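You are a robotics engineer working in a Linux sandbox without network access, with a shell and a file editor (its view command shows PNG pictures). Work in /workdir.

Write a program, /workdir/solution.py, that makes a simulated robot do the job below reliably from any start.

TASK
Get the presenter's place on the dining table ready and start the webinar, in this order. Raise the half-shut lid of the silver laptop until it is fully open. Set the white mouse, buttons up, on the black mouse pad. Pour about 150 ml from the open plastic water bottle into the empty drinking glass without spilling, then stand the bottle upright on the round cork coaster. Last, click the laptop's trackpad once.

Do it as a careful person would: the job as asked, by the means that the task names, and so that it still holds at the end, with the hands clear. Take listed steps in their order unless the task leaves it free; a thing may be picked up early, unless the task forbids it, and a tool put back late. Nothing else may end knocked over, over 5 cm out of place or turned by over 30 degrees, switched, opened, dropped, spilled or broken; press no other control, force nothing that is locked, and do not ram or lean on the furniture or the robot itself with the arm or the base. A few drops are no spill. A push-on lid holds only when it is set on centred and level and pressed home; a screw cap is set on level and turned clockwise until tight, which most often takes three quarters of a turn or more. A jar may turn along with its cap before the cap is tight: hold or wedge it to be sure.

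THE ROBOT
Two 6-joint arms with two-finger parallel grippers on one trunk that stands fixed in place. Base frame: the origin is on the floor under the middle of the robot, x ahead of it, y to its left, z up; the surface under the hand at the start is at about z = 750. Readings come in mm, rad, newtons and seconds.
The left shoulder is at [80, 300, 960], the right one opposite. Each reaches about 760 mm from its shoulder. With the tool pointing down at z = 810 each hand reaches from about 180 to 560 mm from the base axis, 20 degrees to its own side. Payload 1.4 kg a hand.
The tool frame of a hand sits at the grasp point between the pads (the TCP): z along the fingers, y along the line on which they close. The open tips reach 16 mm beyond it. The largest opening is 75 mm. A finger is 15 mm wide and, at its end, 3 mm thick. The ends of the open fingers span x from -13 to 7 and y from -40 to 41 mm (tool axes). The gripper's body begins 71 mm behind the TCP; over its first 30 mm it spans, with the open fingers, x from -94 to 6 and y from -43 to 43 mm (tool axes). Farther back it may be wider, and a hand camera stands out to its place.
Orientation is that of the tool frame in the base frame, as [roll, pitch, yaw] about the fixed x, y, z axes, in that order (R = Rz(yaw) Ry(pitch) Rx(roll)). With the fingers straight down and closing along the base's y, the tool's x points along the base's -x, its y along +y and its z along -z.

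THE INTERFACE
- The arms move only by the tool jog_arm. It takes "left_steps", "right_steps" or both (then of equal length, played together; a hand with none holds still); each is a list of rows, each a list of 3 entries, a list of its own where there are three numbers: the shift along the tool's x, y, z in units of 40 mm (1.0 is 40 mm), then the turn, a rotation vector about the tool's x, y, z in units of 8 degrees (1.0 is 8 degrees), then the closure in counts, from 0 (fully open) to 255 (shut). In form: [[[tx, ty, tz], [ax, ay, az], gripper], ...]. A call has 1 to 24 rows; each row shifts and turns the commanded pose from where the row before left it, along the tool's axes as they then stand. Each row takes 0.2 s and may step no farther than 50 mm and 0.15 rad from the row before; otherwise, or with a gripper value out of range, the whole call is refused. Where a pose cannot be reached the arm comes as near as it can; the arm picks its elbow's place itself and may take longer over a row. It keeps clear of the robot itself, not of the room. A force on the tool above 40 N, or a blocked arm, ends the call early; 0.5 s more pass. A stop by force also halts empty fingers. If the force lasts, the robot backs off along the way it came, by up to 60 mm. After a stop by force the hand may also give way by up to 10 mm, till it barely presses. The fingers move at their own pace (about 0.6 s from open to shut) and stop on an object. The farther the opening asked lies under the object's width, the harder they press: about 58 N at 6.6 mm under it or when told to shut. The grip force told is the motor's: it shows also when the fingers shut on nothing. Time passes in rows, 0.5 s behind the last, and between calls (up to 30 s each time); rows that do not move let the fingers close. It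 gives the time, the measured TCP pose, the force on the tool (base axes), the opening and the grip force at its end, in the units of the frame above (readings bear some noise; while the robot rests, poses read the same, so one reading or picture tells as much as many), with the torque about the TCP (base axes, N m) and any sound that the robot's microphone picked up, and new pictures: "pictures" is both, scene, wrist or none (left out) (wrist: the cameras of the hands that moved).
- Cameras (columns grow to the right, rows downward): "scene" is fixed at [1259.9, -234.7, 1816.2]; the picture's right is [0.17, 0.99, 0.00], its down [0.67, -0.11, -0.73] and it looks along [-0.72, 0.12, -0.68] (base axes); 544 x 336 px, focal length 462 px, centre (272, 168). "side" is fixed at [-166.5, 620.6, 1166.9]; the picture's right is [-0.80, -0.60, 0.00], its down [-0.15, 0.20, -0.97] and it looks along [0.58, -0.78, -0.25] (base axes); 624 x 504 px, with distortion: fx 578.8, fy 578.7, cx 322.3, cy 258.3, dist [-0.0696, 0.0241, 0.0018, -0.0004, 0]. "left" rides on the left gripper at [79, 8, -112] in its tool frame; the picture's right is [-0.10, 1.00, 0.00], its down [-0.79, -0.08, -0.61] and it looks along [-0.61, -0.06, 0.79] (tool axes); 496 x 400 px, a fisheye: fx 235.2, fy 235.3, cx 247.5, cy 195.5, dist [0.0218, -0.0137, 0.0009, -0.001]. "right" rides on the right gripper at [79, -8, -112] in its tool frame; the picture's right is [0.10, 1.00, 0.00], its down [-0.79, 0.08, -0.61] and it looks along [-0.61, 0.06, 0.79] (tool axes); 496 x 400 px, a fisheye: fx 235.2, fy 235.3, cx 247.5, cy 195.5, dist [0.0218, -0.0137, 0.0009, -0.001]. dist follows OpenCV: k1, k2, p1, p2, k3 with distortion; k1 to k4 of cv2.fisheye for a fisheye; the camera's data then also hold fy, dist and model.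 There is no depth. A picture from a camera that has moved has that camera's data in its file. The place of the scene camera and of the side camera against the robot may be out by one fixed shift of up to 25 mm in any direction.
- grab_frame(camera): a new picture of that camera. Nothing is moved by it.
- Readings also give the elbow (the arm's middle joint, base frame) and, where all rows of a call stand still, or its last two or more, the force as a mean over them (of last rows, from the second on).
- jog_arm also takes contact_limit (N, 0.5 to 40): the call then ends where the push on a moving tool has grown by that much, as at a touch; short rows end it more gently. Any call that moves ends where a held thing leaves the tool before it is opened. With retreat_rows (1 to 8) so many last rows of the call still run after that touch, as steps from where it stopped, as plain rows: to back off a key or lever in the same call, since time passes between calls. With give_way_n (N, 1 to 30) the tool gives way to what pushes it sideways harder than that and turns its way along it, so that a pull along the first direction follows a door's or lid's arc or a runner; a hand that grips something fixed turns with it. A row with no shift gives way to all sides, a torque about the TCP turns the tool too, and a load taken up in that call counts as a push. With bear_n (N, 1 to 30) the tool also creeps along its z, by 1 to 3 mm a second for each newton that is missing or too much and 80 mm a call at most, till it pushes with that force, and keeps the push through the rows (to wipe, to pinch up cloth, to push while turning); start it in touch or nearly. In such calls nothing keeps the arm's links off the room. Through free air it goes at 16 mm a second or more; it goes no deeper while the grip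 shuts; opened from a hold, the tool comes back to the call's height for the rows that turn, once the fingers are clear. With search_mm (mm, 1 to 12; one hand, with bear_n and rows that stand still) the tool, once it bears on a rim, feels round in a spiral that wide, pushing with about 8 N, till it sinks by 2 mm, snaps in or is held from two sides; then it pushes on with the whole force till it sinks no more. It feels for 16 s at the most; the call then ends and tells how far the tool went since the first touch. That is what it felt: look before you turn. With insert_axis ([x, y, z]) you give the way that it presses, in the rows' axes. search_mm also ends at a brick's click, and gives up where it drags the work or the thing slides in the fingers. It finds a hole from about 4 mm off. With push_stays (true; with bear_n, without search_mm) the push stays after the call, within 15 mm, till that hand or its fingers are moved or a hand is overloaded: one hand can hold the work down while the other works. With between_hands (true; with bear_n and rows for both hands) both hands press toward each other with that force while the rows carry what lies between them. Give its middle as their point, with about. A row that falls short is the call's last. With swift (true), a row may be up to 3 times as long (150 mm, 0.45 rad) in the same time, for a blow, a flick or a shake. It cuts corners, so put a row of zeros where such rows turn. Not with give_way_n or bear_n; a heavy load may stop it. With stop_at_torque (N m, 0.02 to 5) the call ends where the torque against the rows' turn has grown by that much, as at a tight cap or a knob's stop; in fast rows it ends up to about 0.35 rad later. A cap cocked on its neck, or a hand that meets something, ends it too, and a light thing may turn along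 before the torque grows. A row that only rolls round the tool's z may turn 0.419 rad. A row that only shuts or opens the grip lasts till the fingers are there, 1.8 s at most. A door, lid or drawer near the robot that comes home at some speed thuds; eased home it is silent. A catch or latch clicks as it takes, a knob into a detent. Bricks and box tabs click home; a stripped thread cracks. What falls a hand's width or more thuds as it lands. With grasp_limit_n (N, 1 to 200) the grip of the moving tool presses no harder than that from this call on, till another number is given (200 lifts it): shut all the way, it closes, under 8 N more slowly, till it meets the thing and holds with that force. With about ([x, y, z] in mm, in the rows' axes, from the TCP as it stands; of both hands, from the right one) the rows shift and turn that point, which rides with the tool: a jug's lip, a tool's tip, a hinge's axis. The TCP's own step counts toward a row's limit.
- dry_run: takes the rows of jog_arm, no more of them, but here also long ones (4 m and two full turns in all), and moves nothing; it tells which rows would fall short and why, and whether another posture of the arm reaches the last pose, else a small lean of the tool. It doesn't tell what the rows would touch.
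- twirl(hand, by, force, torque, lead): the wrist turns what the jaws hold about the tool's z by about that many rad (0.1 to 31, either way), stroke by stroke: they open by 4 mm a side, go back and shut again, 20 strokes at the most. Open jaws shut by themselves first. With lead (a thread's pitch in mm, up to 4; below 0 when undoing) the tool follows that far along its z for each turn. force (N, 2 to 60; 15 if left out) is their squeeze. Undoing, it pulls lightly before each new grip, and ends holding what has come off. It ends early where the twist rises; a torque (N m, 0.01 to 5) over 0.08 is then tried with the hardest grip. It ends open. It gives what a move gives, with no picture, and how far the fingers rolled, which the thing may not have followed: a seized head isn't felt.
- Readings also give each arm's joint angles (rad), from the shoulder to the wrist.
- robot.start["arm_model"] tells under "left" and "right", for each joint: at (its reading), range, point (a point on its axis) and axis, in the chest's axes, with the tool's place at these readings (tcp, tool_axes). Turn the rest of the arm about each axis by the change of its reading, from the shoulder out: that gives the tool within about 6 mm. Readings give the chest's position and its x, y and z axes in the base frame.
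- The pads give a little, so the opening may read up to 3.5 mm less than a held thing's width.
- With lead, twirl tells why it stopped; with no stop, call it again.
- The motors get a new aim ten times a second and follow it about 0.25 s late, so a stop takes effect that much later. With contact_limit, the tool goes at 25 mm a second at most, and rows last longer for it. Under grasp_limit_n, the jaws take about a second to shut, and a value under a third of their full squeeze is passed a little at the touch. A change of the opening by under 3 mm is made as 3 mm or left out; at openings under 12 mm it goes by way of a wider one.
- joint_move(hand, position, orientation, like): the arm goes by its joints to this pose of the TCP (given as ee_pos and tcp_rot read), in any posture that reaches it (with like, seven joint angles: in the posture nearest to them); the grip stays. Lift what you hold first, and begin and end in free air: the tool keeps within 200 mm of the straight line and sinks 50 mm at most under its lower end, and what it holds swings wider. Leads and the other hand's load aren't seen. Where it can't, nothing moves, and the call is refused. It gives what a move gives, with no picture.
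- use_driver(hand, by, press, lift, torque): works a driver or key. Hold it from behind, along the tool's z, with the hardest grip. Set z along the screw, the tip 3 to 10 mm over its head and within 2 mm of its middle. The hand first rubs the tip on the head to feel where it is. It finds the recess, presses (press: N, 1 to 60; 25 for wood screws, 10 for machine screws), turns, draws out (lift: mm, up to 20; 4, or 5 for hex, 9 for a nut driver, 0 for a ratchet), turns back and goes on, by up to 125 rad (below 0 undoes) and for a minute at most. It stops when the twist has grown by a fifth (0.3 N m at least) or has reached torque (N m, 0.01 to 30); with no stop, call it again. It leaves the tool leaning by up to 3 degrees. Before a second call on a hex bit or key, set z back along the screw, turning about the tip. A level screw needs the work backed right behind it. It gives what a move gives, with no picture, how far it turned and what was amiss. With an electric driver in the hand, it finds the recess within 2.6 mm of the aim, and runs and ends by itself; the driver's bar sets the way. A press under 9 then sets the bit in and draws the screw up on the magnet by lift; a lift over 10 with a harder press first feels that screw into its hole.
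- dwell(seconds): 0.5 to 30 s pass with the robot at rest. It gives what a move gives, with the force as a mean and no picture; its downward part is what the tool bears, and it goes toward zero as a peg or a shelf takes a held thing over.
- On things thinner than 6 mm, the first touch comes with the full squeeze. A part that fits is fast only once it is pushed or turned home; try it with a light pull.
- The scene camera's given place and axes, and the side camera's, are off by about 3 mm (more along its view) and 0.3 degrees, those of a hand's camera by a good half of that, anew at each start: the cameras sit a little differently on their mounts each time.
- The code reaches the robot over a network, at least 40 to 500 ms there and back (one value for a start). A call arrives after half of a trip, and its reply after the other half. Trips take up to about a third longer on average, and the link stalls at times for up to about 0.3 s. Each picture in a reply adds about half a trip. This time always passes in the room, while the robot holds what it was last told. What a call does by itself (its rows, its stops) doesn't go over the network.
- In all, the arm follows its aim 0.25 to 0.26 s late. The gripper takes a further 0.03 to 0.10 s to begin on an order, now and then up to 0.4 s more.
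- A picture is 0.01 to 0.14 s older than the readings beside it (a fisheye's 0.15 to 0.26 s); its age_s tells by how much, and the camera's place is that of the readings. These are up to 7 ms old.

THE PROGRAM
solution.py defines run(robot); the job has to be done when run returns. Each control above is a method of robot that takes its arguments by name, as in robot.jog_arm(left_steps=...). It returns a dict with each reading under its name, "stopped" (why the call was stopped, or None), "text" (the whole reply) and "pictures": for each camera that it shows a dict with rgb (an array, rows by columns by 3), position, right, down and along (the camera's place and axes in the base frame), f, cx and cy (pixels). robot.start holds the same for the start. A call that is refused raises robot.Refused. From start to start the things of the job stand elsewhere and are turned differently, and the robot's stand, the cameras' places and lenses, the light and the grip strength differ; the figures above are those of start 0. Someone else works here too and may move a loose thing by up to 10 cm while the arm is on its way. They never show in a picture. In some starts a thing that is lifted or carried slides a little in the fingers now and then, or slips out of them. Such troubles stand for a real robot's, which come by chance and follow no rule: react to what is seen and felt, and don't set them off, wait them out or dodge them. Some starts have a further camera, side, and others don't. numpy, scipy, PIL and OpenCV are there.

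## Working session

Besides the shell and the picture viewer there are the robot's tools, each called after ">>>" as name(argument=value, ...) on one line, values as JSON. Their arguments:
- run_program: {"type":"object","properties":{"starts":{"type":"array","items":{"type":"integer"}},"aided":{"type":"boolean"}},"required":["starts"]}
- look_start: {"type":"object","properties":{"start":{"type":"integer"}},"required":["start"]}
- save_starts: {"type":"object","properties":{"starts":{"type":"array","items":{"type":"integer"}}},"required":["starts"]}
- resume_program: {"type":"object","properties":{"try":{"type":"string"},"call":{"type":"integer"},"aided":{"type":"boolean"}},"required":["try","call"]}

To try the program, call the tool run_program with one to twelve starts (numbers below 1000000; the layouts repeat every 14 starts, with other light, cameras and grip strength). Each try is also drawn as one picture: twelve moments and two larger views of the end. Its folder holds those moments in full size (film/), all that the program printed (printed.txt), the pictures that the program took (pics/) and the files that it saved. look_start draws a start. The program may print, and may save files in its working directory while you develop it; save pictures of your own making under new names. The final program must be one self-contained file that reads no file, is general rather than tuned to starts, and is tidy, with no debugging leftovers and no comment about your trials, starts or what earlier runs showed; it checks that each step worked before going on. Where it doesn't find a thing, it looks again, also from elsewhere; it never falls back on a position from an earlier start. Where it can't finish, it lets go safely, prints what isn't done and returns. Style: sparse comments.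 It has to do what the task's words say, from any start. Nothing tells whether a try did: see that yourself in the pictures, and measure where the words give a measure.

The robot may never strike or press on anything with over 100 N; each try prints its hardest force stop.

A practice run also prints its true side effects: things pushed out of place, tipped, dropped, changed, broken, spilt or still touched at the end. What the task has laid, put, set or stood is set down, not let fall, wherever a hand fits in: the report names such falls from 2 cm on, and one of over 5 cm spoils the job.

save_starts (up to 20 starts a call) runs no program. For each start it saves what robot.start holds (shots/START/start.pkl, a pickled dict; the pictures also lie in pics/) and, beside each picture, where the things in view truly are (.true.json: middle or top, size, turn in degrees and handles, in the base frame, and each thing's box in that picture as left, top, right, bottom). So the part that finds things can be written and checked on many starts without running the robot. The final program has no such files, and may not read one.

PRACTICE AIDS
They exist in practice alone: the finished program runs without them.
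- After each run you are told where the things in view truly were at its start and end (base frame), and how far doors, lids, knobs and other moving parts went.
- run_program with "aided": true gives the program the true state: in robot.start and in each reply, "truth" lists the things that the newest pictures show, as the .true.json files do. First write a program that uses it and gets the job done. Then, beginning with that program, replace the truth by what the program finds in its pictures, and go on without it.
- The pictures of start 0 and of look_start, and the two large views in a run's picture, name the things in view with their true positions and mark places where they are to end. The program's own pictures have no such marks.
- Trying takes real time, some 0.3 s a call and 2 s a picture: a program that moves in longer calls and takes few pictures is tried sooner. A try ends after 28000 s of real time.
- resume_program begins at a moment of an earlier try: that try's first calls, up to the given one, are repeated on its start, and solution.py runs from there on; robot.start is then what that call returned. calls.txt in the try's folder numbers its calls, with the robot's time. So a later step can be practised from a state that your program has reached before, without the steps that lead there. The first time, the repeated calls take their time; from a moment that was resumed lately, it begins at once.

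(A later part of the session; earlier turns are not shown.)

```bash
cd /workdir; cat src/see.py src/watch.py
```

```text
def edge_map(view, blur):
    """For each pixel: the doubled direction of its edge, and the direction in which it gets brighter."""
    if blur not in view.edges:
        image = cv2.GaussianBlur(np.log(view.rgb.astype(np.float32) + 25), (0, 0), 0.6)
        gx, gy = cv2.Scharr(image, -1, 1, 0) / 32, cv2.Scharr(image, -1, 0, 1) / 32
        xx, yy, xy = (gx * gx).sum(-1), (gy * gy).sum(-1), (gx * gy).sum(-1)
        free = cv2.erode(view.free, np.ones((5, 5), np.uint8), borderValue=0)
        scale = 2 * cv2.GaussianBlur(xx + yy, (0, 0), 2 + blur) + 2 * np.median((xx + yy)[free > 0]) + 1e-9
        doubled = cv2.GaussianBlur(np.dstack([yy - xx, -2 * xy]), (0, 0), blur) / scale[..., None]
        rise = cv2.GaussianBlur(np.dstack([gx.mean(-1), gy.mean(-1)]), (0, 0), blur) * (2.5 * blur + 1)
        rise /= np.sqrt((rise ** 2).sum(-1, keepdims=True) + 0.25)
        view.edges[blur] = (np.dstack([doubled, rise]) * free[..., None]).astype(np.float32)
    return view.edges[blur]


def outline_scores(view, outline, blur):
    """How well edges lie along an outline: points, tangents (anticlockwise), and how much brighter the inside is."""
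    points, tangents, brighter = outline
    uv = view.project(points)
    dx, dy = np.moveaxis(unit(view.project(points + tangents) - uv), -1, 0)
    e = np.moveaxis(lookup(edge_map(view, blur), uv), -1, 0)
    return e[0] * (dx * dx - dy * dy) + e[1] * 2 * dx * dy + brighter * (e[2] * dy - e[3] * dx)


def outline_score(view, outline, blur):
    return outline_scores(view, outline, blur).mean(-1)


def joined(*parts):
    return (np.concatenate([p[0] for p in parts], 1), np.concatenate([p[1] for p in parts], 1),
            np.concatenate([np.full(p[0].shape[1], p[2]) for p in parts]))


def level_unit(angle):
    return np.stack([np.cos(angle), np.sin(angle), 0 * angle], -1)


def ring(eye, foot, z, radius, count, span=(-np.pi, np.pi), brighter=0.0):
    """Part of a level circle over each foot; angle 0 faces the eye."""
    to = eye - foot
    out = level_unit(np.arctan2(to[:, 1:2], to[:, :1]) + span[0] + (np.arange(count) + 0.5) / count * (span[1] - span[0]))
    return foot[:, None] + z * UP + radius * out, np.cross(UP, out), brighter


def flanks(eye, foot, z, profile):
    """Both sides of an upright round body's silhouette."""
    to, radius = eye - foot, np.interp(z, *profile)
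    slope = np.interp(z + 0.5, *profile) - np.interp(z - 0.5, *profile)
    half = np.arccos(np.clip((radius + slope * (to[:, 2:] - z)) / np.hypot(to[:, :1], to[:, 1:2]), -1, 1))
    out = level_unit(np.arctan2(to[:, 1:2], to[:, :1]) + np.hstack([half, -half]))
    z, radius, slope = (np.tile(a, 2)[:, None] for a in (z, radius, slope))
    return foot[:, None] + z * UP + radius * out, UP + slope * out, 0.0


def glass_outline(eye, S):
    foot = S[:, :3]
    return joined(ring(eye, foot, GLASS_TOP, GLASS_R - 0.5, 28), ring(eye, foot, 2, GLASS_FOOT_R - 1, 8, (-1.5, 1.5)),
                  flanks(eye, foot, np.linspace(10, 102, 9), ([0, GLASS_TOP], [GLASS_FOOT_R, GLASS_R])))


def bottle_outline(eye, S):
    foot, front = S[:, :3], (-1.2, 1.2)
    return joined(flanks(eye, foot, np.r_[10:140:16, 152, 164, 176, 204], (BOTTLE_Z, BOTTLE_R)),
                  ring(eye, foot, 66, 32, 8, front, 0.5), ring(eye, foot, 110.5, 32, 8, front, -0.5), ring(eye, foot, 2, 29, 5, front),
                  ring(eye, foot, 198, 15, 6, (-1.8, 1.8)), ring(eye, foot, BOTTLE_TOP, 12.5, 8))


def coaster_outline(eye, S):
    return joined(ring(eye, S[:, :3], COASTER_TOP, COASTER_R, 14, (np.pi / 2, 3 * np.pi / 2), 1),
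                  ring(eye, S[:, :3], 2, COASTER_R, 14, (-np.pi / 2, np.pi / 2), 1))


def pad_outline(eye, S):
    t = np.linspace(0, 2 * np.pi, 49)
    egg = np.stack([PAD_HALF[0] * np.cos(t), PAD_HALF[1] * np.sin(t) * (1 - 0.17 * np.cos(t)), 0 * t + PAD_TOP - 1], -1)
    t = np.linspace(1.7, 2 * np.pi - 1.7, 11)
    rest = np.stack([84 + 36 * np.cos(t), 56 * np.sin(t), 0 * t + PAD_TOP + 2], -1)
    turn = np.swapaxes(rot(2, S[:, 3]), 1, 2)
    return joined(*[(S[:, None, :3] + (c[1:] + c[:-1]) / 2 @ turn, unit(np.diff(c, axis=0)) @ turn, b) for c, b in ((egg, -0.7), (rest, 0))])


def mouse_outline(eye, S):
    """The silhouette of a rounded box."""
    half, turn, power = np.r_[MOUSE_SIZE[:2] / 2, 10.5], rot(2, S[:, 3]), 1.365
    middle = S[:, :3] + 7.5 * UP
    sight = unit((eye - middle)[:, None] @ turn)
    around = level_unit((np.arange(28) + 0.5) * np.pi / 14)
    normal = around * np.abs(around) ** 1.3 / half ** 1.5
    normal = unit(normal - (normal * sight).sum(-1, keepdims=True) * sight)
    reach = np.abs(half * normal)
    rim = half * np.sign(normal) * (reach / np.linalg.norm(reach, power, -1, True)) ** (power - 1)
    back = np.swapaxes(turn, 1, 2)
    return middle[:, None] + rim @ back, np.cross(sight, normal) @ back, 1.0


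def laptop_outline(eye, S):
    hinge = np.c_[S[:, :2], np.full(len(S), TABLE + HINGE_Z)][:, None]
    parts, s = [], np.linspace(0.06, 0.94, 10)[:, None]
    lid, base = (np.swapaxes(rot(2, S[:, 2]) @ rot(0, angle), 1, 2) for angle in (S[:, 3], 0 * S[:, 3]))
    for turn, half, near, far, height, edges in ((lid, LAPTOP_WIDTH / 2, -9, LAPTOP_DEPTH, 8, 4), (base, LAPTOP_WIDTH / 2, 0, LAPTOP_DEPTH, -1, 3),
                                                 (base, 139, 22, 131, 3, 3)):
        corners = np.array([[half, near, height], [half, far, height], [-half, far, height], [-half, near, height]])
        for a, b in zip(corners[:edges], np.roll(corners, -1, 0)):
            parts.append((hinge + (a + s * (b - a)) @ turn, np.tile(unit(b - a), (len(s), 1)) @ turn, 0.0))
    return joined(*parts)


OUTLINE = {"glass": glass_outline, "bottle": bottle_outline, "coaster": coaster_outline,
           "pad": pad_outline, "mouse": mouse_outline, "laptop": laptop_outline}
FREEDOM = {"glass": [1, 1, 0], "bottle": [1, 1, 0], "coaster": [1, 1, 0],
           "pad": [1, 1, 0, 0.015], "mouse": [1, 1, 0, 0.03], "laptop": [1, 1, 0.006, 0.008]}


def support(views, name, states, blur):
    """Each view's score for each state of the thing."""
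    states = np.atleast_2d(states)
    return np.array([np.concatenate([outline_score(view, OUTLINE[name](view.pos, states[k:k + 4000]), blur)
                                     for k in range(0, len(states), 4000)]) for view in views])


def climb(score, state, spread, blurs=(2, 1.2, 0.7)):
    """Random search that narrows in on the best state; gives it and its score."""
    rng = np.random.default_rng(0)
    for blur in np.repeat(blurs, 3):
        S = state + spread * rng.normal(0, 1, (25 * np.count_nonzero(spread), len(state)))
        top = S[np.argsort(-score(S, blur))[:len(S) // 7]]
        state, spread = top.mean(0), 0.35 * spread + 0.65 * top.std(0)
    return state, score(state[None], blurs[-1])[0]


def refine(views, name, state, reach=5.0):
    return climb(lambda S, blur: support(views, name, S, blur).sum(0), state, reach * np.array(FREEDOM[name]))[0]


def peaks(states, scores, count, apart):
    found, scores = [], scores.copy()
    for _ in range(count):
        found.append(states[scores.argmax()])
        scores[np.linalg.norm(states[:, :2] - found[-1][:2], axis=1) < apart] = -np.inf
    return found


def search(views, name, places):
    """The thing's likeliest states among the places."""
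    S = places
    if name == "pad":
        round_end = sum(outline_score(view, ring(view.pos, places, PAD_TOP, 92, 36, brighter=-0.7), 2) for view in views)
        turns = np.radians(np.arange(0, 360, 10))
        S = np.vstack([np.c_[p + 35 * level_unit(turns), turns] for p in peaks(places, round_end, 12, 12)])
    elif name == "mouse":
        S = np.vstack([np.c_[places[::3], np.full(len(places[::3]), a)] for a in np.radians(np.arange(0, 180, 30))])
    return [refine(views, name, seed) for seed in peaks(S, support(views, name, S, 2).sum(0), 6, 25)]


def bare_table(views, places, z=0.0):
    """Whether views see the dark table top through each place."""
    votes = seeing = 0
    for view in views:
        coarse = GRID[::6, ::6].reshape(-1, 3)
        below = view.sample(view.grey, coarse)[view.sample(view.free, coarse, True) > 0]
        if len(below) > 100:
            free = view.sample(view.free, places + z * UP, True) > 0
            votes = votes + (free & (view.sample(view.grey, places + z * UP) < 1.9 * np.percentile(below, 25) + 5))
            seeing = seeing + free
    return votes > 0.3 * seeing


def search_laptop(views, angle):
    """Starts from bright patches of the laptop's size that have table around them."""
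    step = 4
    places = GRID[::step, ::step]
    bare = bare_table(views, places, 10).astype(np.float32)
    offsets = np.stack(np.meshgrid(*[np.arange(-32, 33) * step * CELL] * 2, 0, indexing="ij"), -1)[:, :, 0]
    states, scores = [], []
    for yaw in np.radians(np.arange(0, 180, 6)):
        out = (np.abs(offsets @ rot(2, yaw))[..., :2] - [LAPTOP_WIDTH / 2, LAPTOP_DEPTH / 2]).max(-1)
        inside, around = out < -6, (out > 6) & (out < 32)
        scores.append(cv2.filter2D(bare, -1, around / around.sum() - 2 * inside / inside.sum(), borderType=cv2.BORDER_CONSTANT).ravel())
        states.append(np.c_[places.reshape(-1, 3)[:, :2], np.full(bare.size, yaw)])
    found = []
    for x, y, yaw in peaks(np.vstack(states), np.hstack(scores), 3, 60):
        for turn in (yaw, yaw + np.pi):
            hinge = np.array([x, y]) - LAPTOP_DEPTH / 2 * rot(2, turn)[:2, 1]
            state, _ = climb(lambda S, blur: support(views, "laptop", S, blur).sum(0), np.r_[hinge, turn, angle],
                             np.array([14, 14, 0.07, 0.2]), (5, 3.5, 2))
            found.append(refine(views, "laptop", state))
    return found


def likeliest_lid(views, state):
    states = np.c_[np.tile(state[:3], (60, 1)), np.radians(np.linspace(15, 133, 60))]
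    return states[support(views, "laptop", states, 2).sum(0).argmax()]


def held_bottle(pose, S):
    """The bottle's foot and axes for rows of its pitch, height, depth, sideways shift and roll in the hand."""
    axes = pose[1] @ rot(2, S[:, 4]) @ np.swapaxes(tool_axes(0, S[:, 0]), 1, 2)
    return pose[0] + np.c_[0 * S[:, 3], S[:, 3], -S[:, 2]] @ pose[1].T - S[:, 1:2] * axes[..., 2], axes


def fit_grip(views, pose, gap, grip):
    """The bottle's grip, foot and axis, by its outline and the green borders of its label."""
    usual, spread = np.r_[grip, 0, 0], np.array([0.06, 6, 5, 1.5, 0.02])
    greens = [np.clip(np.log(cv2.GaussianBlur(view.rgb, (0, 0), 1.5) + np.float32(15)) @ np.float32([-1, 2, -1]), 0, 0.7) for view in views]

    def score(S, blur):
        foot, axes = held_bottle(pose, S)
        back, total = np.swapaxes(axes, 1, 2), -0.015 * np.log1p(((S - usual) / [0.12, 16, 8, 1.5, 0.02]) ** 2).sum(1)
        total -= 0.02 * np.maximum(np.abs(2 * np.interp(S[:, 1], BOTTLE_Z, BOTTLE_R) - gap) - 12, 0)
        for view, green in zip(views, greens):
            eye = np.einsum("ni,nij->nj", view.pos - foot, axes)
            points, tangents, brighter = bottle_outline(eye, 0 * eye)
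            total += outline_score(view, (foot[:, None] + points @ back, tangents @ back, brighter), blur)
            for z, weight in ((60.5, -0.5), (64.5, 0.5), (111.5, 0.5), (115, -0.5)):
                total += weight * view.sample(green, foot[:, None] + ring(eye, 0 * eye, z, 32, 10, (-1.1, 1.1))[0] @ back).mean(1)
        return total

    rng = np.random.default_rng(0)
    held, landed = usual + spread * rng.normal(0, 1, (2, 4000, 5)) * [[[2.5, 3, 2, 1, 1]], [[4, 0, 2.5, 1, 5]]]
    foot, axes = held_bottle(pose, landed)
    up = axes[:, 2, 2].clip(0.3, 1)
    landed[:, 1] = np.minimum(landed[:, 1] + (foot[:, 2] - TABLE - 27 * np.sqrt(1 - up ** 2)) / up, BOTTLE_TOP)
    seeds = [usual] + [seed for S in (held, landed) for seed in S[np.argsort(-score(S, 2))[:5]]]
    state, _ = max((climb(score, seed, 0.6 * spread) for seed in seeds), key=lambda found: found[1])
    foot, axes = held_bottle(pose, state[None])
    return tuple(state[:3]), foot[0], axes[0, :, 2]


def surface_scores(view, empty, glass):
    """For each of LEVELS: how much a water surface shows there that the picture of the empty glass lacks."""
    out = ring(view.pos, glass[None], 0, 1, 48)[0] - glass
    points = glass + LEVELS[:, None, None] * UP + inner_radius(LEVELS)[:, None, None] * out
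    tangents = np.cross(UP, out)
    now, before = (outline_scores(v, (points, tangents, 0), 1.2) for v in (view, empty))
    gain = now - np.maximum(before, 0)
    near, far = gain[:, 15:33].mean(1), np.roll(gain, 24, 1)[:, 15:33].mean(1)
    return near + far + np.minimum(near, far)


class Gauge:
    """Follows the rising water in the glass through the pictures of a camera at rest.

    Splashes can look like a surface, so none counts above the height that the water can have reached."""

    def __init__(self, view, glass, level):
        self.before, self.glass, self.level = view, glass, level
        self.evidence, self.ceiling = -np.abs(LEVELS - level), level + 20
        self.wet, self.outline = False, 0.0

    def update(self, view):
        last, self.outline = self.outline, support([view], "glass", self.glass, 1.2).item()
        if self.outline < 0.6 * last:
            raise Again("the glass is no longer in its place")
        scores = surface_scores(view, self.before, self.glass)
        rise = LEVELS[:, None] - LEVELS
        cost = np.where(rise < 0, -0.3 * rise, 0.01 * rise + 0.001 * rise ** 2)
        self.evidence = (self.evidence - cost).max(1) + np.maximum(scores - 0.3, 0) * (LEVELS < self.ceiling)
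        k = self.evidence.argmax()
        self.level, self.wet = LEVELS[k], self.wet or scores[k] > 0.5 or scores.max() > 0.8
        self.ceiling += 12 * self.wet
        return self.level
PARKED = [-0.1, -0.5, 1.92, 1.25, 0, 0]
SURVEY = [[0, -0.25, 1.75, 1.3, 0, 0], [0.45, -0.2, 1.7, 1.35, -0.25, -0.5], [0.75, 0.2, 1.25, 1.35, -0.2, 0.7],
          [0.1, 0.25, 1.25, 1.35, 0.3, -0.9], [-0.15, 0.1, 1.45, 1.25, 0.2, 0.6]]
# Edge support that tells a thing from clutter, on its whole outline and on the weaker two thirds of it,
# and the least that it gets in a picture that has it in full view.
SURE = {"laptop": 0.5, "bottle": 0.5, "glass": 0.48, "mouse": 1.25, "coaster": 1.0, "pad": 0.6}
EVEN = {"laptop": 0.4, "bottle": 0.28, "glass": 0.24, "mouse": 1.8, "coaster": 1.4, "pad": 0.3}
DUE = {"laptop": 0.42, "bottle": 0.22, "glass": 0.24, "mouse": 1.1, "coaster": 0.9, "pad": 0.35}
TALL = ("glass", "bottle")
Sighting = collections.namedtuple("Sighting", "score even due state")


def mirrored(hand, q):
    return np.array(q, float) * [SIDE[hand], 1, 1, 1, SIDE[hand], SIDE[hand]]


class Watch:
    """Finds the things, and keeps an eye on them while the arms move."""

    def __init__(self, world):
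        self.world, self.rig, self.at = world, world.rig, world.at
        self.fixed = [name for name in self.rig.slack if name not in SIDE]
        self.places, self.lost, self.spare = None, set(), []

    def survey(self):
        rig = self.rig
        views = [rig.wrap(name, pic) for name, pic in rig.robot.start["pictures"].items() if name in SIDE]
        for hand in SIDE:
            p, R = rig.pose(hand)
            self.glide(hand, straight(hand, (p, R), (p + [-15, 0, 100], tool_axes(0, 1.45)))[0])
            for q in SURVEY + [PARKED]:
                self.glide(hand, [rig.joints(hand), mirrored(hand, q)])
                views.append(rig.snap(hand))
        views += [rig.snap(name) for name in self.fixed]
        if not rig.cal.survey(views):
            raise Trouble("the table top was not made out")
        rig.slack.update((name, view.slack) for name, view in zip(self.fixed[::-1], views[::-1]))
        grid = GRID[::4, ::4]
        on_table = cv2.blur(bare_table(views, grid).astype(np.float32), (21, 21)) > 0.25
        in_reach = np.min([np.linalg.norm(grid - arm_base(hand), axis=-1) for hand in SIDE], 0) < 850
        self.places = grid[on_table & in_reach & (grid[..., 0] > 170)]
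        self.lost = {name for name in SURE if not self.find(views, name)}
        self.world.at_first = dict(self.at)

    def candidates(self, views, name, near=None):
        places = self.places if near is None else self.places[np.linalg.norm(self.places[:, :2] - near[:2], axis=1) < 135]
        if name in TALL:
            places = places[self.world.cover(name)(places[:, None] + np.outer([20, 100], UP)).min(1) > 22]
        found = search_laptop(views, 0.87 if near is None else near[3]) if name == "laptop" else search(views, name, places)
        return [self.sighting(views, name, state) for state in found]

    def find(self, views, name, near=None):
        best = max(self.candidates(views, name, near), key=lambda s: s.even)
        if best.even < EVEN[name] * np.sqrt(len(views)):
            return False
        self.at[name] = best.state
        return True

    def seek(self, name):
        """Looks for a thing from several places high above the table; the pictures also serve the next check."""
        world, last, views = self.world, self.at.get(name), []
        unsure = box([600, 0, TABLE], np.eye(3), [430, 700, 230]) if last is None else cylinder(last, 120, TABLE + 200)
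        for turn, near in ((0, last), (0.9, last), (-0.9, last), (0.4, last), (-0.4, None)):
            for hand in SIDE:
                spot = world.rng.choice(self.places) if last is None else np.r_[last[:2], TABLE]
                toward = arm_base(hand) - spot
                if not len(world.held[hand]):
                    azimuth = np.arctan2(toward[1], toward[0]) + turn, 0.4
                    choices = world.vantages(hand, spot + [[0, 0, 0], [0, 0, 100]], 400, 1.0, azimuth, (name,), [unsure])
                    if self.visit(hand, choices, watchful=False, extra=[unsure]):
                        views.append(self.rig.look(hand))
                        self.visit(hand, [(0, mirrored(hand, PARKED))], watchful=False, extra=[unsure])
            if views and self.find(views + [self.rig.look(camera) for camera in self.fixed], name, near):
                self.lost.discard(name)
                self.spare += views
                return
        raise Trouble(f"the {name} was not found")

    def sighting(self, views, name, state):
        """The support for a state and what would be due to it, both without the hidden parts of the outline."""
        scores = shown = 0.0
        for view in views:
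            outline = OUTLINE[name](view.pos, state[None])
            points = outline[0][0]
            reach = np.linalg.norm(view.pos - points, axis=1)[:, None, None]
            line = points[:, None] + (view.pos - points)[:, None] * np.minimum(np.arange(8, 600, 14)[:, None] / reach, 0.95)
            clear = (self.world.cover(name, view.hand)(line).min(1) > 4) & (view.sample(view.free, points, True) > 0)
            scores = scores + outline_scores(view, outline, 0.7)[0] * clear
            shown += clear.mean()
        return Sighting(scores.mean(), np.sort(scores)[:len(scores) * 2 // 3].mean(), DUE[name] * shown, state)

    def track(self, views, name, sure):
        """The thing where it was; it is looked for elsewhere only if that place is seen to be empty."""
        old = self.at[name]
        starts = [old, likeliest_lid(views, old)] if name == "laptop" else [old]
        best = max((self.sighting(views, name, refine(views, name, start, 3)) for start in starts), key=lambda s: s.score)
        if best.score < best.due:
            rivals = [s for s in self.candidates(views, name, old) if s.score > max(s.due, 0.8 * sure, 1.5 * best.score)]
            best = max([best] + rivals, key=lambda s: s.score)
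        return best

    def check(self, *needed):
        """Takes new pictures and brings the places up to date; the needed things have to show in them."""
        views = [self.rig.look(name) for name in self.rig.slack] + self.spare
        news, self.spare = [], []
        for name in [name for name in SURE if name in self.at and name not in self.lost]:
            old, sure = self.at[name], SURE[name] * np.sqrt(len(views))
            score, _, due, state = self.track(views, name, sure)
            if score > max(0.65 * due, 0.85 * SURE[name] if name in needed else 0.8 * sure):
                swung = name == "laptop" and name not in needed and abs(state[3] - old[3]) > 0.1
                if swung or np.linalg.norm(state[:2] - old[:2]) > (10 if name in needed + TALL else 25):
                    news.append(f"the {name} has moved")
                elif name not in needed:
                    continue
                self.at[name] = state
            elif name in needed or (name in TALL and score < 0.65 * due and due > 1.5 * DUE[name]):
                self.lost.add(name)
                news.append(f"the {name} is out of sight")
        if news:
            raise Again(", ".join(news))
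        return views

    def glide(self, hand, path, speed=170.0, **options):
        stopped = self.rig.glide(hand, path, speed, **options)
        if stopped:
            raise Again(stopped)

    def follow(self, hand, path, watchful):
        """Near the glass and the bottle, which others may shift, it goes bit by bit and looks in between."""
        path, first = densify(path), 0
        centres, radii = self.world.spheres(hand, path)
        tall = [(distance(centres) - radii).min(1) for name, distance in self.world.things().items() if name in TALL]
        room = np.min(tall + [np.full(len(path), 200.0)], 0)
        way = np.r_[0, np.cumsum(np.linalg.norm(np.diff(centres[:, len(ARM_RADII):], axis=0), axis=-1).mean(1))]
        for k in range(len(path) if watchful else 0):
            if room[k] < 90 and way[k] - way[first] > 80 and way[-1] - way[k] > 35 and room[k:].min() < room[k] - 5:
                self.glide(hand, path[first:k + 1])
                self.check()
                first = k
        self.glide(hand, path[first:])

    def visit(self, hand, choices, watchful=True, **options):
        """Takes the hand to the first of these vantages to which there is a clear way."""
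        for _, q in choices[:6]:
            path = self.world.route(hand, q, **options)
            if path is not None:
                self.rig.slack[hand] = np.zeros(6)
                self.follow(hand, path, watchful)
                return True
        return False

    def travel(self, hand, q, **options):
        if not self.visit(hand, [(0, q)], **options):
            raise Again(f"no clear way for the {hand} hand")

    def park(self, hand):
        if np.abs(self.rig.joints(hand) - mirrored(hand, PARKED)).max() > 0.12:
            self.travel(hand, mirrored(hand, PARKED), skip=("beyond",))
```

>>> run_program(starts=[147,148,149,150,151,152,153,154,155,156,157,158])

```text
start 147: the simulator could not run this start; take another

start 148: the simulator could not run this start; take another

start 149: the program ran to its end; ended at 548 s after 342 calls; force stops 0; side effects: none; picture: runs/043_start149/film.png
truly, at the start (base frame, mm): laptop lid middle [696.0, 111.0, 847.0], turned to 44.8 degrees (shut 0.0, open 105.0); computer mouse middle [427.0, -6.0, 764.0], turned -104.0 degrees; mouse pad middle [424.0, 202.0, 762.0], turned 0.0 degrees; water bottle middle [599.0, -141.0, 856.0], turned -99.0 degrees; drinking glass middle [402.0, -96.0, 805.0], turned 88.0 degrees; cork coaster middle [550.0, -287.0, 753.0], turned 76.0 degrees; trackpad middle [751.0, 209.0, 765.0], slid to -0.0 (shut 0.0, open 1.0); right arrow key middle [606.0, 215.0, 764.0], slid to -0.0 (shut 0.0, open 2.0); down arrow key middle [623.0, 205.0, 764.0], slid to -0.0 (shut 0.0, open 2.0); up arrow key middle [639.0, 196.0, 764.0], slid to -0.0 (shut 0.0, open 2.0); lid middle [650.0, -400.0, 756.0], turned 0.0 degrees; right mouse button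 middle [448.0, -27.0, 767.0], slid to -0.0 (shut 0.0, open 1.0); left arrow key middle [656.0, 187.0, 764.0], slid to -0.0 (shut 0.0, open 2.0); menu key middle [673.0, 177.0, 764.0], slid to -0.0 (shut 0.0, open 2.0); left mouse button middle [456.0, 3.0, 767.0], slid to -0.0 (shut 0.0, open 1.0); slide clicker middle [650.0, -550.0, 759.0], turned 0.0 degrees
truly, at the end (base frame, mm): laptop lid middle [638.0, 10.0, 869.0], turned to 107.5 degrees (shut 0.0, open 105.0); computer mouse middle [417.0, 184.0, 768.0], turned -89.0 degrees; mouse pad middle [424.0, 202.0, 762.0], turned 0.0 degrees; water bottle middle [552.0, -289.0, 862.0], turned -114.0 degrees; drinking glass middle [402.0, -96.0, 805.0], turned 88.0 degrees; cork coaster middle [550.0, -287.0, 753.0], turned 76.0 degrees; trackpad middle [751.0, 207.0, 766.0], slid to -0.0 (shut 0.0, open 1.0); left mouse button middle [443.0, 200.0, 771.0], slid to -0.0 (shut 0.0, open 1.0); right mouse button middle [443.0, 169.0, 771.0], slid to -0.0 (shut 0.0, open 1.0)
truly, parts that move: laptop lid turns from 0 (shut) to 105 (open) degrees: 44.8 at the start, 44.8 to 107.5 on the way, 107.5 at the end; trackpad slides from 0 (shut) to 1 (open) mm: -0 at the start, -0 to 1 on the way, -0 at the end; right arrow key slides from 0 (shut) to 2 (open) mm: -0 at the start, -0 to -0 on the way, -0 at the end; down arrow key slides from 0 (shut) to 2 (open) mm: -0 at the start, -0 to -0 on the way, -0 at the end; up arrow key slides from 0 (shut) to 2 (open) mm: -0 at the start, -0 to -0 on the way, -0 at the end; right mouse button slides from 0 (shut) to 1 (open) mm: -0 at the start, -0 to -0 on the way, -0 at the end; left arrow key slides from 0 (shut) to 2 (open) mm: -0 at the start, -0 to -0 on the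 way, -0 at the end; menu key slides from 0 (shut) to 2 (open) mm: -0 at the start, -0 to -0 on the way, -0 at the end
All done, with about 145 ml in the glass.

start 150: the simulator could not run this start; take another

start 151: the program ran to its end; ended at 508 s after 353 calls; force stops 0; side effects: none; picture: runs/043_start151/film.png
truly, at the start (base frame, mm): laptop lid middle [596.0, 61.0, 847.0], turned to 44.8 degrees (shut 0.0, open 105.0); computer mouse middle [288.0, -90.0, 764.0], turned -53.0 degrees; mouse pad middle [324.0, 152.0, 762.0], turned 0.0 degrees; water bottle middle [569.0, -214.0, 856.0], turned 32.0 degrees; drinking glass middle [399.0, -211.0, 805.0], turned 32.0 degrees; cork coaster middle [418.0, -393.0, 753.0], turned 151.0 degrees; trackpad middle [651.0, 159.0, 765.0], slid to -0.0 (shut 0.0, open 1.0); right arrow key middle [506.0, 165.0, 764.0], slid to -0.0 (shut 0.0, open 2.0); down arrow key middle [523.0, 155.0, 764.0], slid to -0.0 (shut 0.0, open 2.0); right shift key middle [507.0, 142.0, 764.0], slid to -0.0 (shut 0.0, open 2.0); enter key middle [493.0, 128.0, 764.0], slid to -0.0 (shut 0.0, open 2.0); backslash key middle [478.0, 115.0, 764.0], slid to -0.0 (shut 0.0, open 2.0); up arrow key middle [539.0, 146.0, 764.0], slid to -0.0 (shut 0.0, open 2.0); lid middle [550.0, -450.0, 756.0], turned 0.0 degrees; right bracket key middle [495.0, 105.0, 764.0], slid to -0.0 (shut 0.0, open 2.0); delete key middle [473.0, 95.0, 764.0], slid to -0.0 (shut 0.0, open 2.0)
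truly, at the end (base frame, mm): laptop lid middle [539.0, -39.0, 869.0], turned to 106.9 degrees (shut 0.0, open 105.0); computer mouse middle [321.0, 133.0, 768.0], turned -75.0 degrees; mouse pad middle [324.0, 152.0, 762.0], turned 0.0 degrees; water bottle middle [417.0, -402.0, 862.0], turned 6.0 degrees; drinking glass middle [399.0, -211.0, 805.0], turned 32.0 degrees; cork coaster middle [418.0, -393.0, 753.0], turned 151.0 degrees; trackpad middle [651.0, 157.0, 766.0], slid to -0.0 (shut 0.0, open 1.0); left mouse button middle [341.0, 155.0, 771.0], slid to -0.0 (shut 0.0, open 1.0); right mouse button middle [349.0, 125.0, 771.0], slid to -0.0 (shut 0.0, open 1.0); right arrow key middle [506.0, 164.0, 765.0], slid to -0.0 (shut 0.0, open 2.0); backslash key middle [478.0, 114.0, 765.0], slid to -0.0 (shut 0.0, open 2.0); enter key middle [493.0, 127.0, 765.0], slid to -0.0 (shut 0.0, open 2.0); right shift key middle [507.0, 141.0, 765.0], slid to -0.0 (shut 0.0, open 2.0); delete key middle [472.0, 95.0, 765.0], slid to -0.0 (shut 0.0, open 2.0); down arrow key middle [523.0, 154.0, 765.0], slid to -0.0 (shut 0.0, open 2.0); right bracket key middle [494.0, 104.0, 765.0], slid to -0.0 (shut 0.0, open 2.0)
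truly, parts that move: laptop lid turns from 0 (shut) to 105 (open) degrees: 44.8 at the start, 44.8 to 106.9 on the way, 106.9 at the end; trackpad slides from 0 (shut) to 1 (open) mm: -0 at the start, -0 to 1 on the way, -0 at the end; right arrow key slides from 0 (shut) to 2 (open) mm: -0 at the start, -0 to -0 on the way, -0 at the end; down arrow key slides from 0 (shut) to 2 (open) mm: -0 at the start, -0 to -0 on the way, -0 at the end; right shift key slides from 0 (shut) to 2 (open) mm: -0 at the start, -0 to -0 on the way, -0 at the end; enter key slides from 0 (shut) to 2 (open) mm: -0 at the start, -0 to -0 on the way, -0 at the end; backslash key slides from 0 (shut) to 2 (open) mm: -0 at the start, -0 to -0 on the way, -0 at the end; up arrow key slides from 0 (shut) to 2 (open) mm: -0 at the start, -0 to -0 on the way, -0 at the end
All done, with about 148 ml in the glass.

start 152: the program ran to its end; ended at 665 s after 396 calls; force stops 0; side effects: none; picture: runs/043_start152/film.png
truly, at the start (base frame, mm): laptop lid middle [646.0, 111.0, 847.0], turned to 44.8 degrees (shut 0.0, open 105.0); computer mouse middle [351.0, -46.0, 764.0], turned -114.0 degrees; mouse pad middle [374.0, 202.0, 762.0], turned 0.0 degrees; water bottle middle [543.0, -122.0, 856.0], turned 72.0 degrees; drinking glass middle [319.0, -156.0, 805.0], turned -31.0 degrees; cork coaster middle [561.0, -316.0, 753.0], turned 85.0 degrees; trackpad middle [701.0, 209.0, 765.0], slid to -0.0 (shut 0.0, open 1.0); right arrow key middle [556.0, 215.0, 764.0], slid to -0.0 (shut 0.0, open 2.0); down arrow key middle [573.0, 205.0, 764.0], slid to -0.0 (shut 0.0, open 2.0); power key middle [510.0, 133.0, 764.0], slid to -0.0 (shut 0.0, open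 2.0); up arrow key middle [589.0, 196.0, 764.0], slid to -0.0 (shut 0.0, open 2.0); lid middle [600.0, -400.0, 756.0], turned 0.0 degrees; right mouse button middle [368.0, -71.0, 767.0], slid to -0.0 (shut 0.0, open 1.0); left arrow key middle [606.0, 187.0, 764.0], slid to -0.0 (shut 0.0, open 2.0); mouse wheel middle [374.0, -56.0, 768.0], turned to 0.0 degrees (shut 0.0, open 360.0); left mouse button middle [381.0, -42.0, 767.0], slid to -0.0 (shut 0.0, open 1.0)
truly, at the end (base frame, mm): laptop lid middle [589.0, 12.0, 870.0], turned to 106.5 degrees (shut 0.0, open 105.0); computer mouse middle [370.0, 183.0, 768.0], turned -90.0 degrees; mouse pad middle [374.0, 202.0, 762.0], turned 0.0 degrees; water bottle middle [561.0, -316.0, 862.0], turned 40.0 degrees; drinking glass middle [319.0, -156.0, 805.0], turned -31.0 degrees; cork coaster middle [561.0, -316.0, 753.0], turned 85.0 degrees; trackpad middle [701.0, 207.0, 766.0], slid to -0.0 (shut 0.0, open 1.0); left mouse button middle [396.0, 199.0, 771.0], slid to -0.0 (shut 0.0, open 1.0); right mouse button middle [396.0, 168.0, 771.0], slid to -0.0 (shut 0.0, open 1.0); power key middle [510.0, 132.0, 765.0], slid to -0.0 (shut 0.0, open 2.0); right arrow key middle [556.0, 214.0, 765.0], slid to -0.0 (shut 0.0, open 2.0); delete key middle [522.0, 145.0, 765.0], slid to -0.0 (shut 0.0, open 2.0); enter key middle [543.0, 177.0, 765.0], slid to -0.0 (shut 0.0, open 2.0); right shift key middle [557.0, 191.0, 765.0], slid to -0.0 (shut 0.0, open 2.0); right bracket key middle [544.0, 154.0, 765.0], slid to -0.0 (shut 0.0, open 2.0); louder key middle [527.0, 122.0, 765.0], slid to -0.0 (shut 0.0, open 2.0)
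truly, parts that move: laptop lid turns from 0 (shut) to 105 (open) degrees: 44.8 at the start, 44.8 to 106.5 on the way, 106.5 at the end; trackpad slides from 0 (shut) to 1 (open) mm: -0 at the start, -0 to 1 on the way, -0 at the end; right arrow key slides from 0 (shut) to 2 (open) mm: -0 at the start, -0 to -0 on the way, -0 at the end; down arrow key slides from 0 (shut) to 2 (open) mm: -0 at the start, -0 to -0 on the way, -0 at the end; power key slides from 0 (shut) to 2 (open) mm: -0 at the start, -0 to -0 on the way, -0 at the end; up arrow key slides from 0 (shut) to 2 (open) mm: -0 at the start, -0 to -0 on the way, -0 at the end; right mouse button slides from 0 (shut) to 1 (open) mm: -0 at the start, -0 to -0 on the way, -0 at the end; left arrow key slides from 0 (shut) to 2 (open) mm: -0 at the start, -0 to -0 on the way, -0 at the end
All done, with about 150 ml in the glass.

start 153: the simulator could not run this start; take another

start 154: the program ran to its end; ended at 643 s after 370 calls; force stops 0; side effects: none; picture: runs/043_start154/film.png
truly, at the start (base frame, mm): laptop lid middle [596.0, 61.0, 847.0], turned to 44.8 degrees (shut 0.0, open 105.0); computer mouse middle [275.0, -55.0, 764.0], turned -47.0 degrees; mouse pad middle [324.0, 152.0, 762.0], turned 0.0 degrees; water bottle middle [566.0, -298.0, 856.0], turned -83.0 degrees; drinking glass middle [282.0, -175.0, 805.0], turned 102.0 degrees; cork coaster middle [371.0, -409.0, 753.0], turned -109.0 degrees; trackpad middle [651.0, 159.0, 765.0], slid to -0.0 (shut 0.0, open 1.0); enter key middle [493.0, 128.0, 764.0], slid to -0.0 (shut 0.0, open 2.0); backslash key middle [478.0, 115.0, 764.0], slid to -0.0 (shut 0.0, open 2.0); lid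 middle [550.0, -450.0, 756.0], turned 0.0 degrees; right bracket key middle [495.0, 105.0, 764.0], slid to -0.0 (shut 0.0, open 2.0); delete key middle [473.0, 95.0, 764.0], slid to -0.0 (shut 0.0, open 2.0); power key middle [460.0, 83.0, 764.0], slid to -0.0 (shut 0.0, open 2.0); left bracket key middle [511.0, 96.0, 764.0], slid to -0.0 (shut 0.0, open 2.0); equals key middle [494.0, 84.0, 764.0], slid to -0.0 (shut 0.0, open 2.0); louder key middle [478.0, 73.0, 764.0], slid to -0.0 (shut 0.0, open 2.0)
truly, at the end (base frame, mm): laptop lid middle [539.0, -40.0, 869.0], turned to 107.3 degrees (shut 0.0, open 105.0); computer mouse middle [318.0, 134.0, 768.0], turned -75.0 degrees; mouse pad middle [324.0, 152.0, 762.0], turned 0.0 degrees; water bottle middle [371.0, -411.0, 862.0], turned -56.0 degrees; drinking glass middle [282.0, -175.0, 805.0], turned 102.0 degrees; cork coaster middle [371.0, -409.0, 753.0], turned -109.0 degrees; trackpad middle [651.0, 157.0, 766.0], slid to -0.0 (shut 0.0, open 1.0); left mouse button middle [338.0, 156.0, 771.0], slid to -0.0 (shut 0.0, open 1.0); right mouse button middle [346.0, 125.0, 771.0], slid to -0.0 (shut 0.0, open 1.0); right arrow key middle [506.0, 164.0, 765.0], slid to -0.0 (shut 0.0, open 2.0); backslash key middle [477.0, 114.0, 765.0], slid to -0.0 (shut 0.0, open 2.0); enter key middle [493.0, 127.0, 765.0], slid to -0.0 (shut 0.0, open 2.0); right shift key middle [507.0, 141.0, 765.0], slid to -0.0 (shut 0.0, open 2.0); delete key middle [472.0, 95.0, 765.0], slid to -0.0 (shut 0.0, open 2.0); down arrow key middle [523.0, 154.0, 765.0], slid to -0.0 (shut 0.0, open 2.0); power key middle [460.0, 82.0, 765.0], slid to -0.0 (shut 0.0, open 2.0)
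truly, parts that move: laptop lid turns from 0 (shut) to 105 (open) degrees: 44.8 at the start, 44.8 to 107.3 on the way, 107.3 at the end; trackpad slides from 0 (shut) to 1 (open) mm: -0 at the start, -0 to 1 on the way, -0 at the end; enter key slides from 0 (shut) to 2 (open) mm: -0 at the start, -0 to -0 on the way, -0 at the end; backslash key slides from 0 (shut) to 2 (open) mm: -0 at the start, -0 to -0 on the way, -0 at the end; right bracket key slides from 0 (shut) to 2 (open) mm: -0 at the start, -0 to -0 on the way, -0 at the end; delete key slides from 0 (shut) to 2 (open) mm: -0 at the start, -0 to -0 on the way, -0 at the end; power key slides from 0 (shut) to 2 (open) mm: -0 at the start, -0 to -0 on the way, -0 at the end; left bracket key slides from 0 (shut) to 2 (open) mm: -0 at the start, -0 to -0 on the way, -0 at the end
All done, with about 147 ml in the glass.

start 155: the program ran to its end; ended at 623 s after 401 calls; force stops 0; side effects: none; picture: runs/043_start155/film.png
truly, at the start (base frame, mm): laptop lid middle [626.0, 288.0, 847.0], turned to 44.8 degrees (shut 0.0, open 105.0); computer mouse middle [474.0, -14.0, 764.0], turned 156.0 degrees; mouse pad middle [370.0, 160.0, 762.0], turned 45.0 degrees; water bottle middle [735.0, 30.0, 856.0], turned 84.0 degrees; drinking glass middle [614.0, -158.0, 805.0], turned 171.0 degrees; cork coaster middle [758.0, -232.0, 753.0], turned 105.0 degrees; trackpad middle [596.0, 396.0, 765.0], slid to -0.0 (shut 0.0, open 1.0); right arrow key middle [489.0, 298.0, 764.0], slid to -0.0 (shut 0.0, open 2.0); right shift key middle [505.0, 282.0, 764.0], slid to -0.0 (shut 0.0, open 2.0); down arrow key middle [507.0, 303.0, 764.0], slid to -0.0 (shut 0.0, open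 2.0); enter key middle [506.0, 262.0, 764.0], slid to -0.0 (shut 0.0, open 2.0); backslash key middle [504.0, 242.0, 764.0], slid to -0.0 (shut 0.0, open 2.0); up arrow key middle [526.0, 308.0, 764.0], slid to -0.0 (shut 0.0, open 2.0); delete key middle [514.0, 225.0, 764.0], slid to -0.0 (shut 0.0, open 2.0); right bracket key middle [523.0, 247.0, 764.0], slid to -0.0 (shut 0.0, open 2.0); quote key middle [531.0, 270.0, 764.0], slid to -0.0 (shut 0.0, open 2.0)
truly, at the end (base frame, mm): laptop lid middle [657.0, 174.0, 869.0], turned to 108.2 degrees (shut 0.0, open 105.0); computer mouse middle [375.0, 146.0, 768.0], turned 136.0 degrees; mouse pad middle [370.0, 160.0, 762.0], turned 45.0 degrees; water bottle middle [756.0, -233.0, 862.0], turned 82.0 degrees; drinking glass middle [614.0, -158.0, 805.0], turned 171.0 degrees; cork coaster middle [758.0, -232.0, 753.0], turned 105.0 degrees; trackpad middle [597.0, 394.0, 766.0], slid to -0.0 (shut 0.0, open 1.0); right mouse button middle [346.0, 139.0, 771.0], slid to -0.0 (shut 0.0, open 1.0); left mouse button middle [369.0, 117.0, 771.0], slid to -0.0 (shut 0.0, open 1.0); right arrow key middle [490.0, 296.0, 765.0], slid to -0.0 (shut 0.0, open 2.0); down arrow key middle [508.0, 301.0, 765.0], slid to -0.0 (shut 0.0, open 2.0); right shift key middle [506.0, 281.0, 765.0], slid to -0.0 (shut 0.0, open 2.0); enter key middle [507.0, 261.0, 765.0], slid to -0.0 (shut 0.0, open 2.0); backslash key middle [505.0, 241.0, 765.0], slid to -0.0 (shut 0.0, open 2.0); up arrow key middle [527.0, 306.0, 765.0], slid to -0.0 (shut 0.0, open 2.0); delete key middle [515.0, 223.0, 765.0], slid to -0.0 (shut 0.0, open 2.0)
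truly, parts that move: laptop lid turns from 0 (shut) to 105 (open) degrees: 44.8 at the start, 44.8 to 108.2 on the way, 108.2 at the end; trackpad slides from 0 (shut) to 1 (open) mm: -0 at the start, -0 to 1 on the way, -0 at the end; right arrow key slides from 0 (shut) to 2 (open) mm: -0 at the start, -0 to -0 on the way, -0 at the end; right shift key slides from 0 (shut) to 2 (open) mm: -0 at the start, -0 to -0 on the way, -0 at the end; down arrow key slides from 0 (shut) to 2 (open) mm: -0 at the start, -0 to -0 on the way, -0 at the end; enter key slides from 0 (shut) to 2 (open) mm: -0 at the start, -0 to -0 on the way, -0 at the end; backslash key slides from 0 (shut) to 2 (open) mm: -0 at the start, -0 to -0 on the way, -0 at the end; up arrow key slides from 0 (shut) to 2 (open) mm: -0 at the start, -0 to -0 on the way, -0 at the end
All done, with about 148 ml in the glass.

start 156: the simulator could not run this start; take another

start 157: the simulator could not run this start; take another

start 158: the simulator could not run this start; take another
```

```bash
cd /workdir; ls -la runs | grep 043; for s in 147 148 150 153 156 157 158; do ls runs/043_start$s 2>/dev/null; done; df -h /workdir /tmp | cat; du -sh runs cache; free -m; export OMP_NUM_THREADS=1; python3 dev/verify.py '043_*'; grep -h "HEARD\|!!" runs/043_*/trace.txt
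```

```text
drwxr-xr-x   4 agent agent 4096 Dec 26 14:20 043_start147
drwxr-xr-x   4 agent agent 4096 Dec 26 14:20 043_start148
drwxr-xr-x   4 agent agent 4096 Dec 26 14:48 043_start149
drwxr-xr-x   4 agent agent 4096 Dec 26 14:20 043_start150
drwxr-xr-x   4 agent agent 4096 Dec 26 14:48 043_start151
drwxr-xr-x   4 agent agent 4096 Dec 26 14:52 043_start152
drwxr-xr-x   4 agent agent 4096 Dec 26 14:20 043_start153
drwxr-xr-x   4 agent agent 4096 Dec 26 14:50 043_start154
drwxr-xr-x   4 agent agent 4096 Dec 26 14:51 043_start155
drwxr-xr-x   4 agent agent 4096 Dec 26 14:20 043_start156
drwxr-xr-x   4 agent agent 4096 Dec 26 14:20 043_start157
drwxr-xr-x   4 agent agent 4096 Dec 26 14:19 043_start158
pics
printed.txt
solution.py
pics
printed.txt
solution.py
pics
printed.txt
solution.py
pics
printed.txt
solution.py
pics
printed.txt
solution.py
pics
printed.txt
solution.py
pics
printed.txt
solution.py
Filesystem      Size  Used Avail Use% Mounted on
/dev/vda        252G   25G   57G  31% /
/dev/vda        252G   25G   57G  31% /
19G	runs
5.1G	cache
               total        used        free      shared  buff/cache   available
Mem:            3984         389        3132          13         718        3594
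Swap:              0           0           0
337 HEARD click
348 HEARD click
391 HEARD click
365 HEARD click
396 HEARD clickTraceback (most recent call last):
  File "/workdir/dev/verify.py", line 10, in <module>
    f=cv2.imread(sorted(glob.glob(f'runs/{run}/film/*.png'))[-1]);log=pickle.load(open(f'runs/{run}/log.pkl','rb'))
                 ~~~~~~~~~~~~~~~~~~~~~~~~~~~~~~~~~~~~~~~~~~~^^^^
IndexError: list index out of range
```

View /workdir/view/a.png

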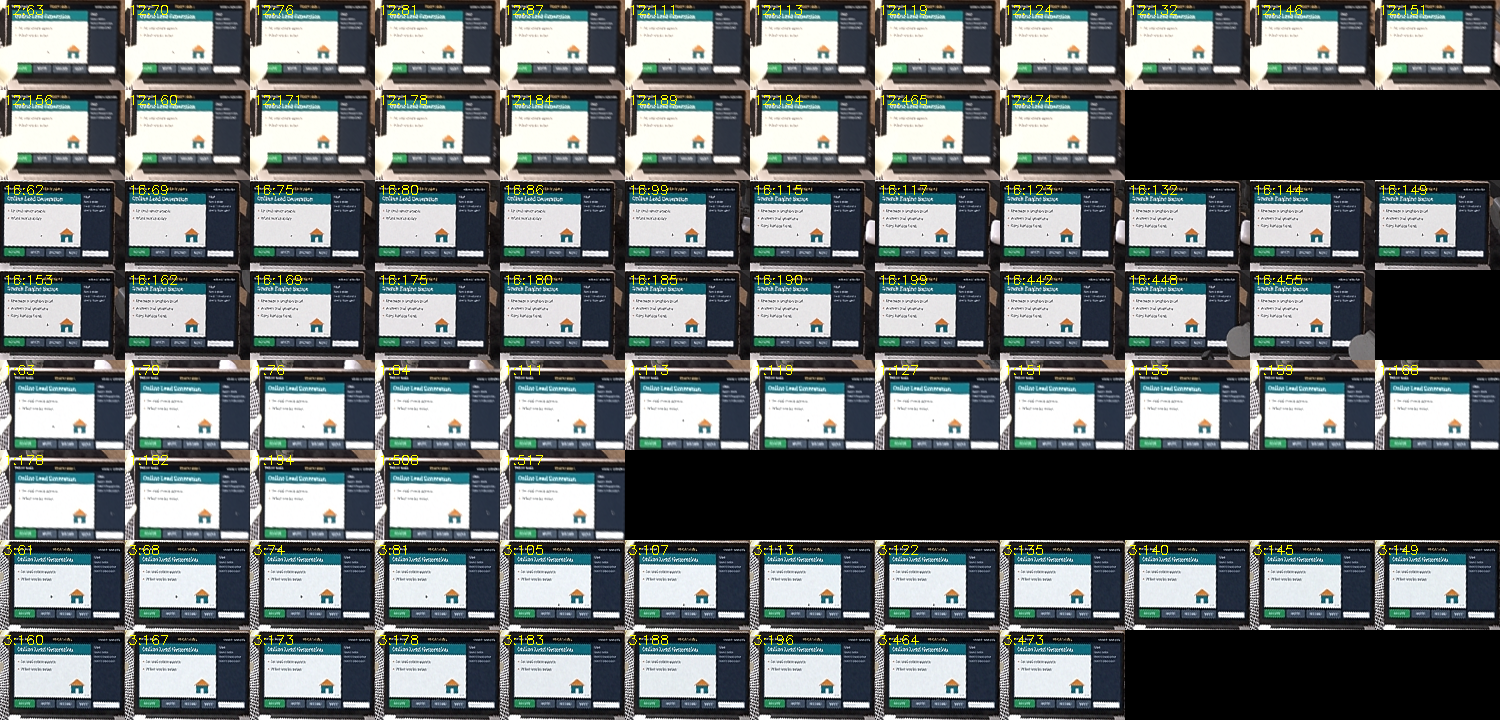

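```bash
cd /workdir; export OMP_NUM_THREADS=1; for s in 147 148 150 153 156 157 158; do echo $s $(ls runs/043_start$s/pics | wc -l) $(wc -c < runs/043_start$s/printed.txt); done; ls -la runs/043_start147 runs/043_start147/pics | head -30; python3 dev/verify.py 043_start149 043_start151 043_start152 043_start154 043_start155
```

```text
147 36 0
148 36 0
150 36 0
153 36 0
156 36 0
157 36 0
158 36 0
runs/043_start147:
total 112
drwxr-xr-x   4 agent agent  4096 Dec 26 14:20 .
drwxr-xr-x 161 agent agent  4096 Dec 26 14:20 ..
drwxr-xr-x   2 agent agent  4096 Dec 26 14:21 .link
drwxr-xr-x   2 agent agent  4096 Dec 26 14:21 pics
-rw-r--r--   1 agent agent     0 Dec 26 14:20 printed.txt
-rw-r--r--   1 agent agent 95518 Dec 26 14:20 solution.py

runs/043_start147/pics:
total 5216
drwxr-xr-x 2 agent agent   4096 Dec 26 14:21 .
drwxr-xr-x 4 agent agent   4096 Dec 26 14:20 ..
-rw-r--r-- 1 agent agent    273 Jan  1  1970 000_left.json
-rw-r--r-- 1 agent agent 248977 Jan  1  1970 000_left.png
-rw-r--r-- 1 agent agent    271 Jan  1  1970 000_right.json
-rw-r--r-- 1 agent agent 289708 Jan  1  1970 000_right.png
-rw-r--r-- 1 agent agent    192 Jan  1  1970 000_scene.json
-rw-r--r-- 1 agent agent 268719 Jan  1  1970 000_scene.png
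-rw-r--r-- 1 agent agent    274 Jan  1  1970 000_side.json
-rw-r--r-- 1 agent agent 425022 Jan  1  1970 000_side.png
-rw-r--r-- 1 agent agent    272 Jan  1  1970 004_left.json
-rw-r--r-- 1 agent agent 251312 Jan  1  1970 004_left.png
-rw-r--r-- 1 agent agent    270 Jan  1  1970 007_left.json
-rw-r--r-- 1 agent agent 250214 Jan  1  1970 007_left.png
-rw-r--r-- 1 agent agent    271 Jan  1  1970 009_left.json
-rw-r--r-- 1 agent agent 254919 Jan  1  1970 009_left.png
-rw-r--r-- 1 agent agent    272 Jan  1  1970 012_left.json
-rw-r--r-- 1 agent agent 245734 Jan  1  1970 012_left.png
-rw-r--r-- 1 agent agent    273 Jan  1  1970 014_left.json
```

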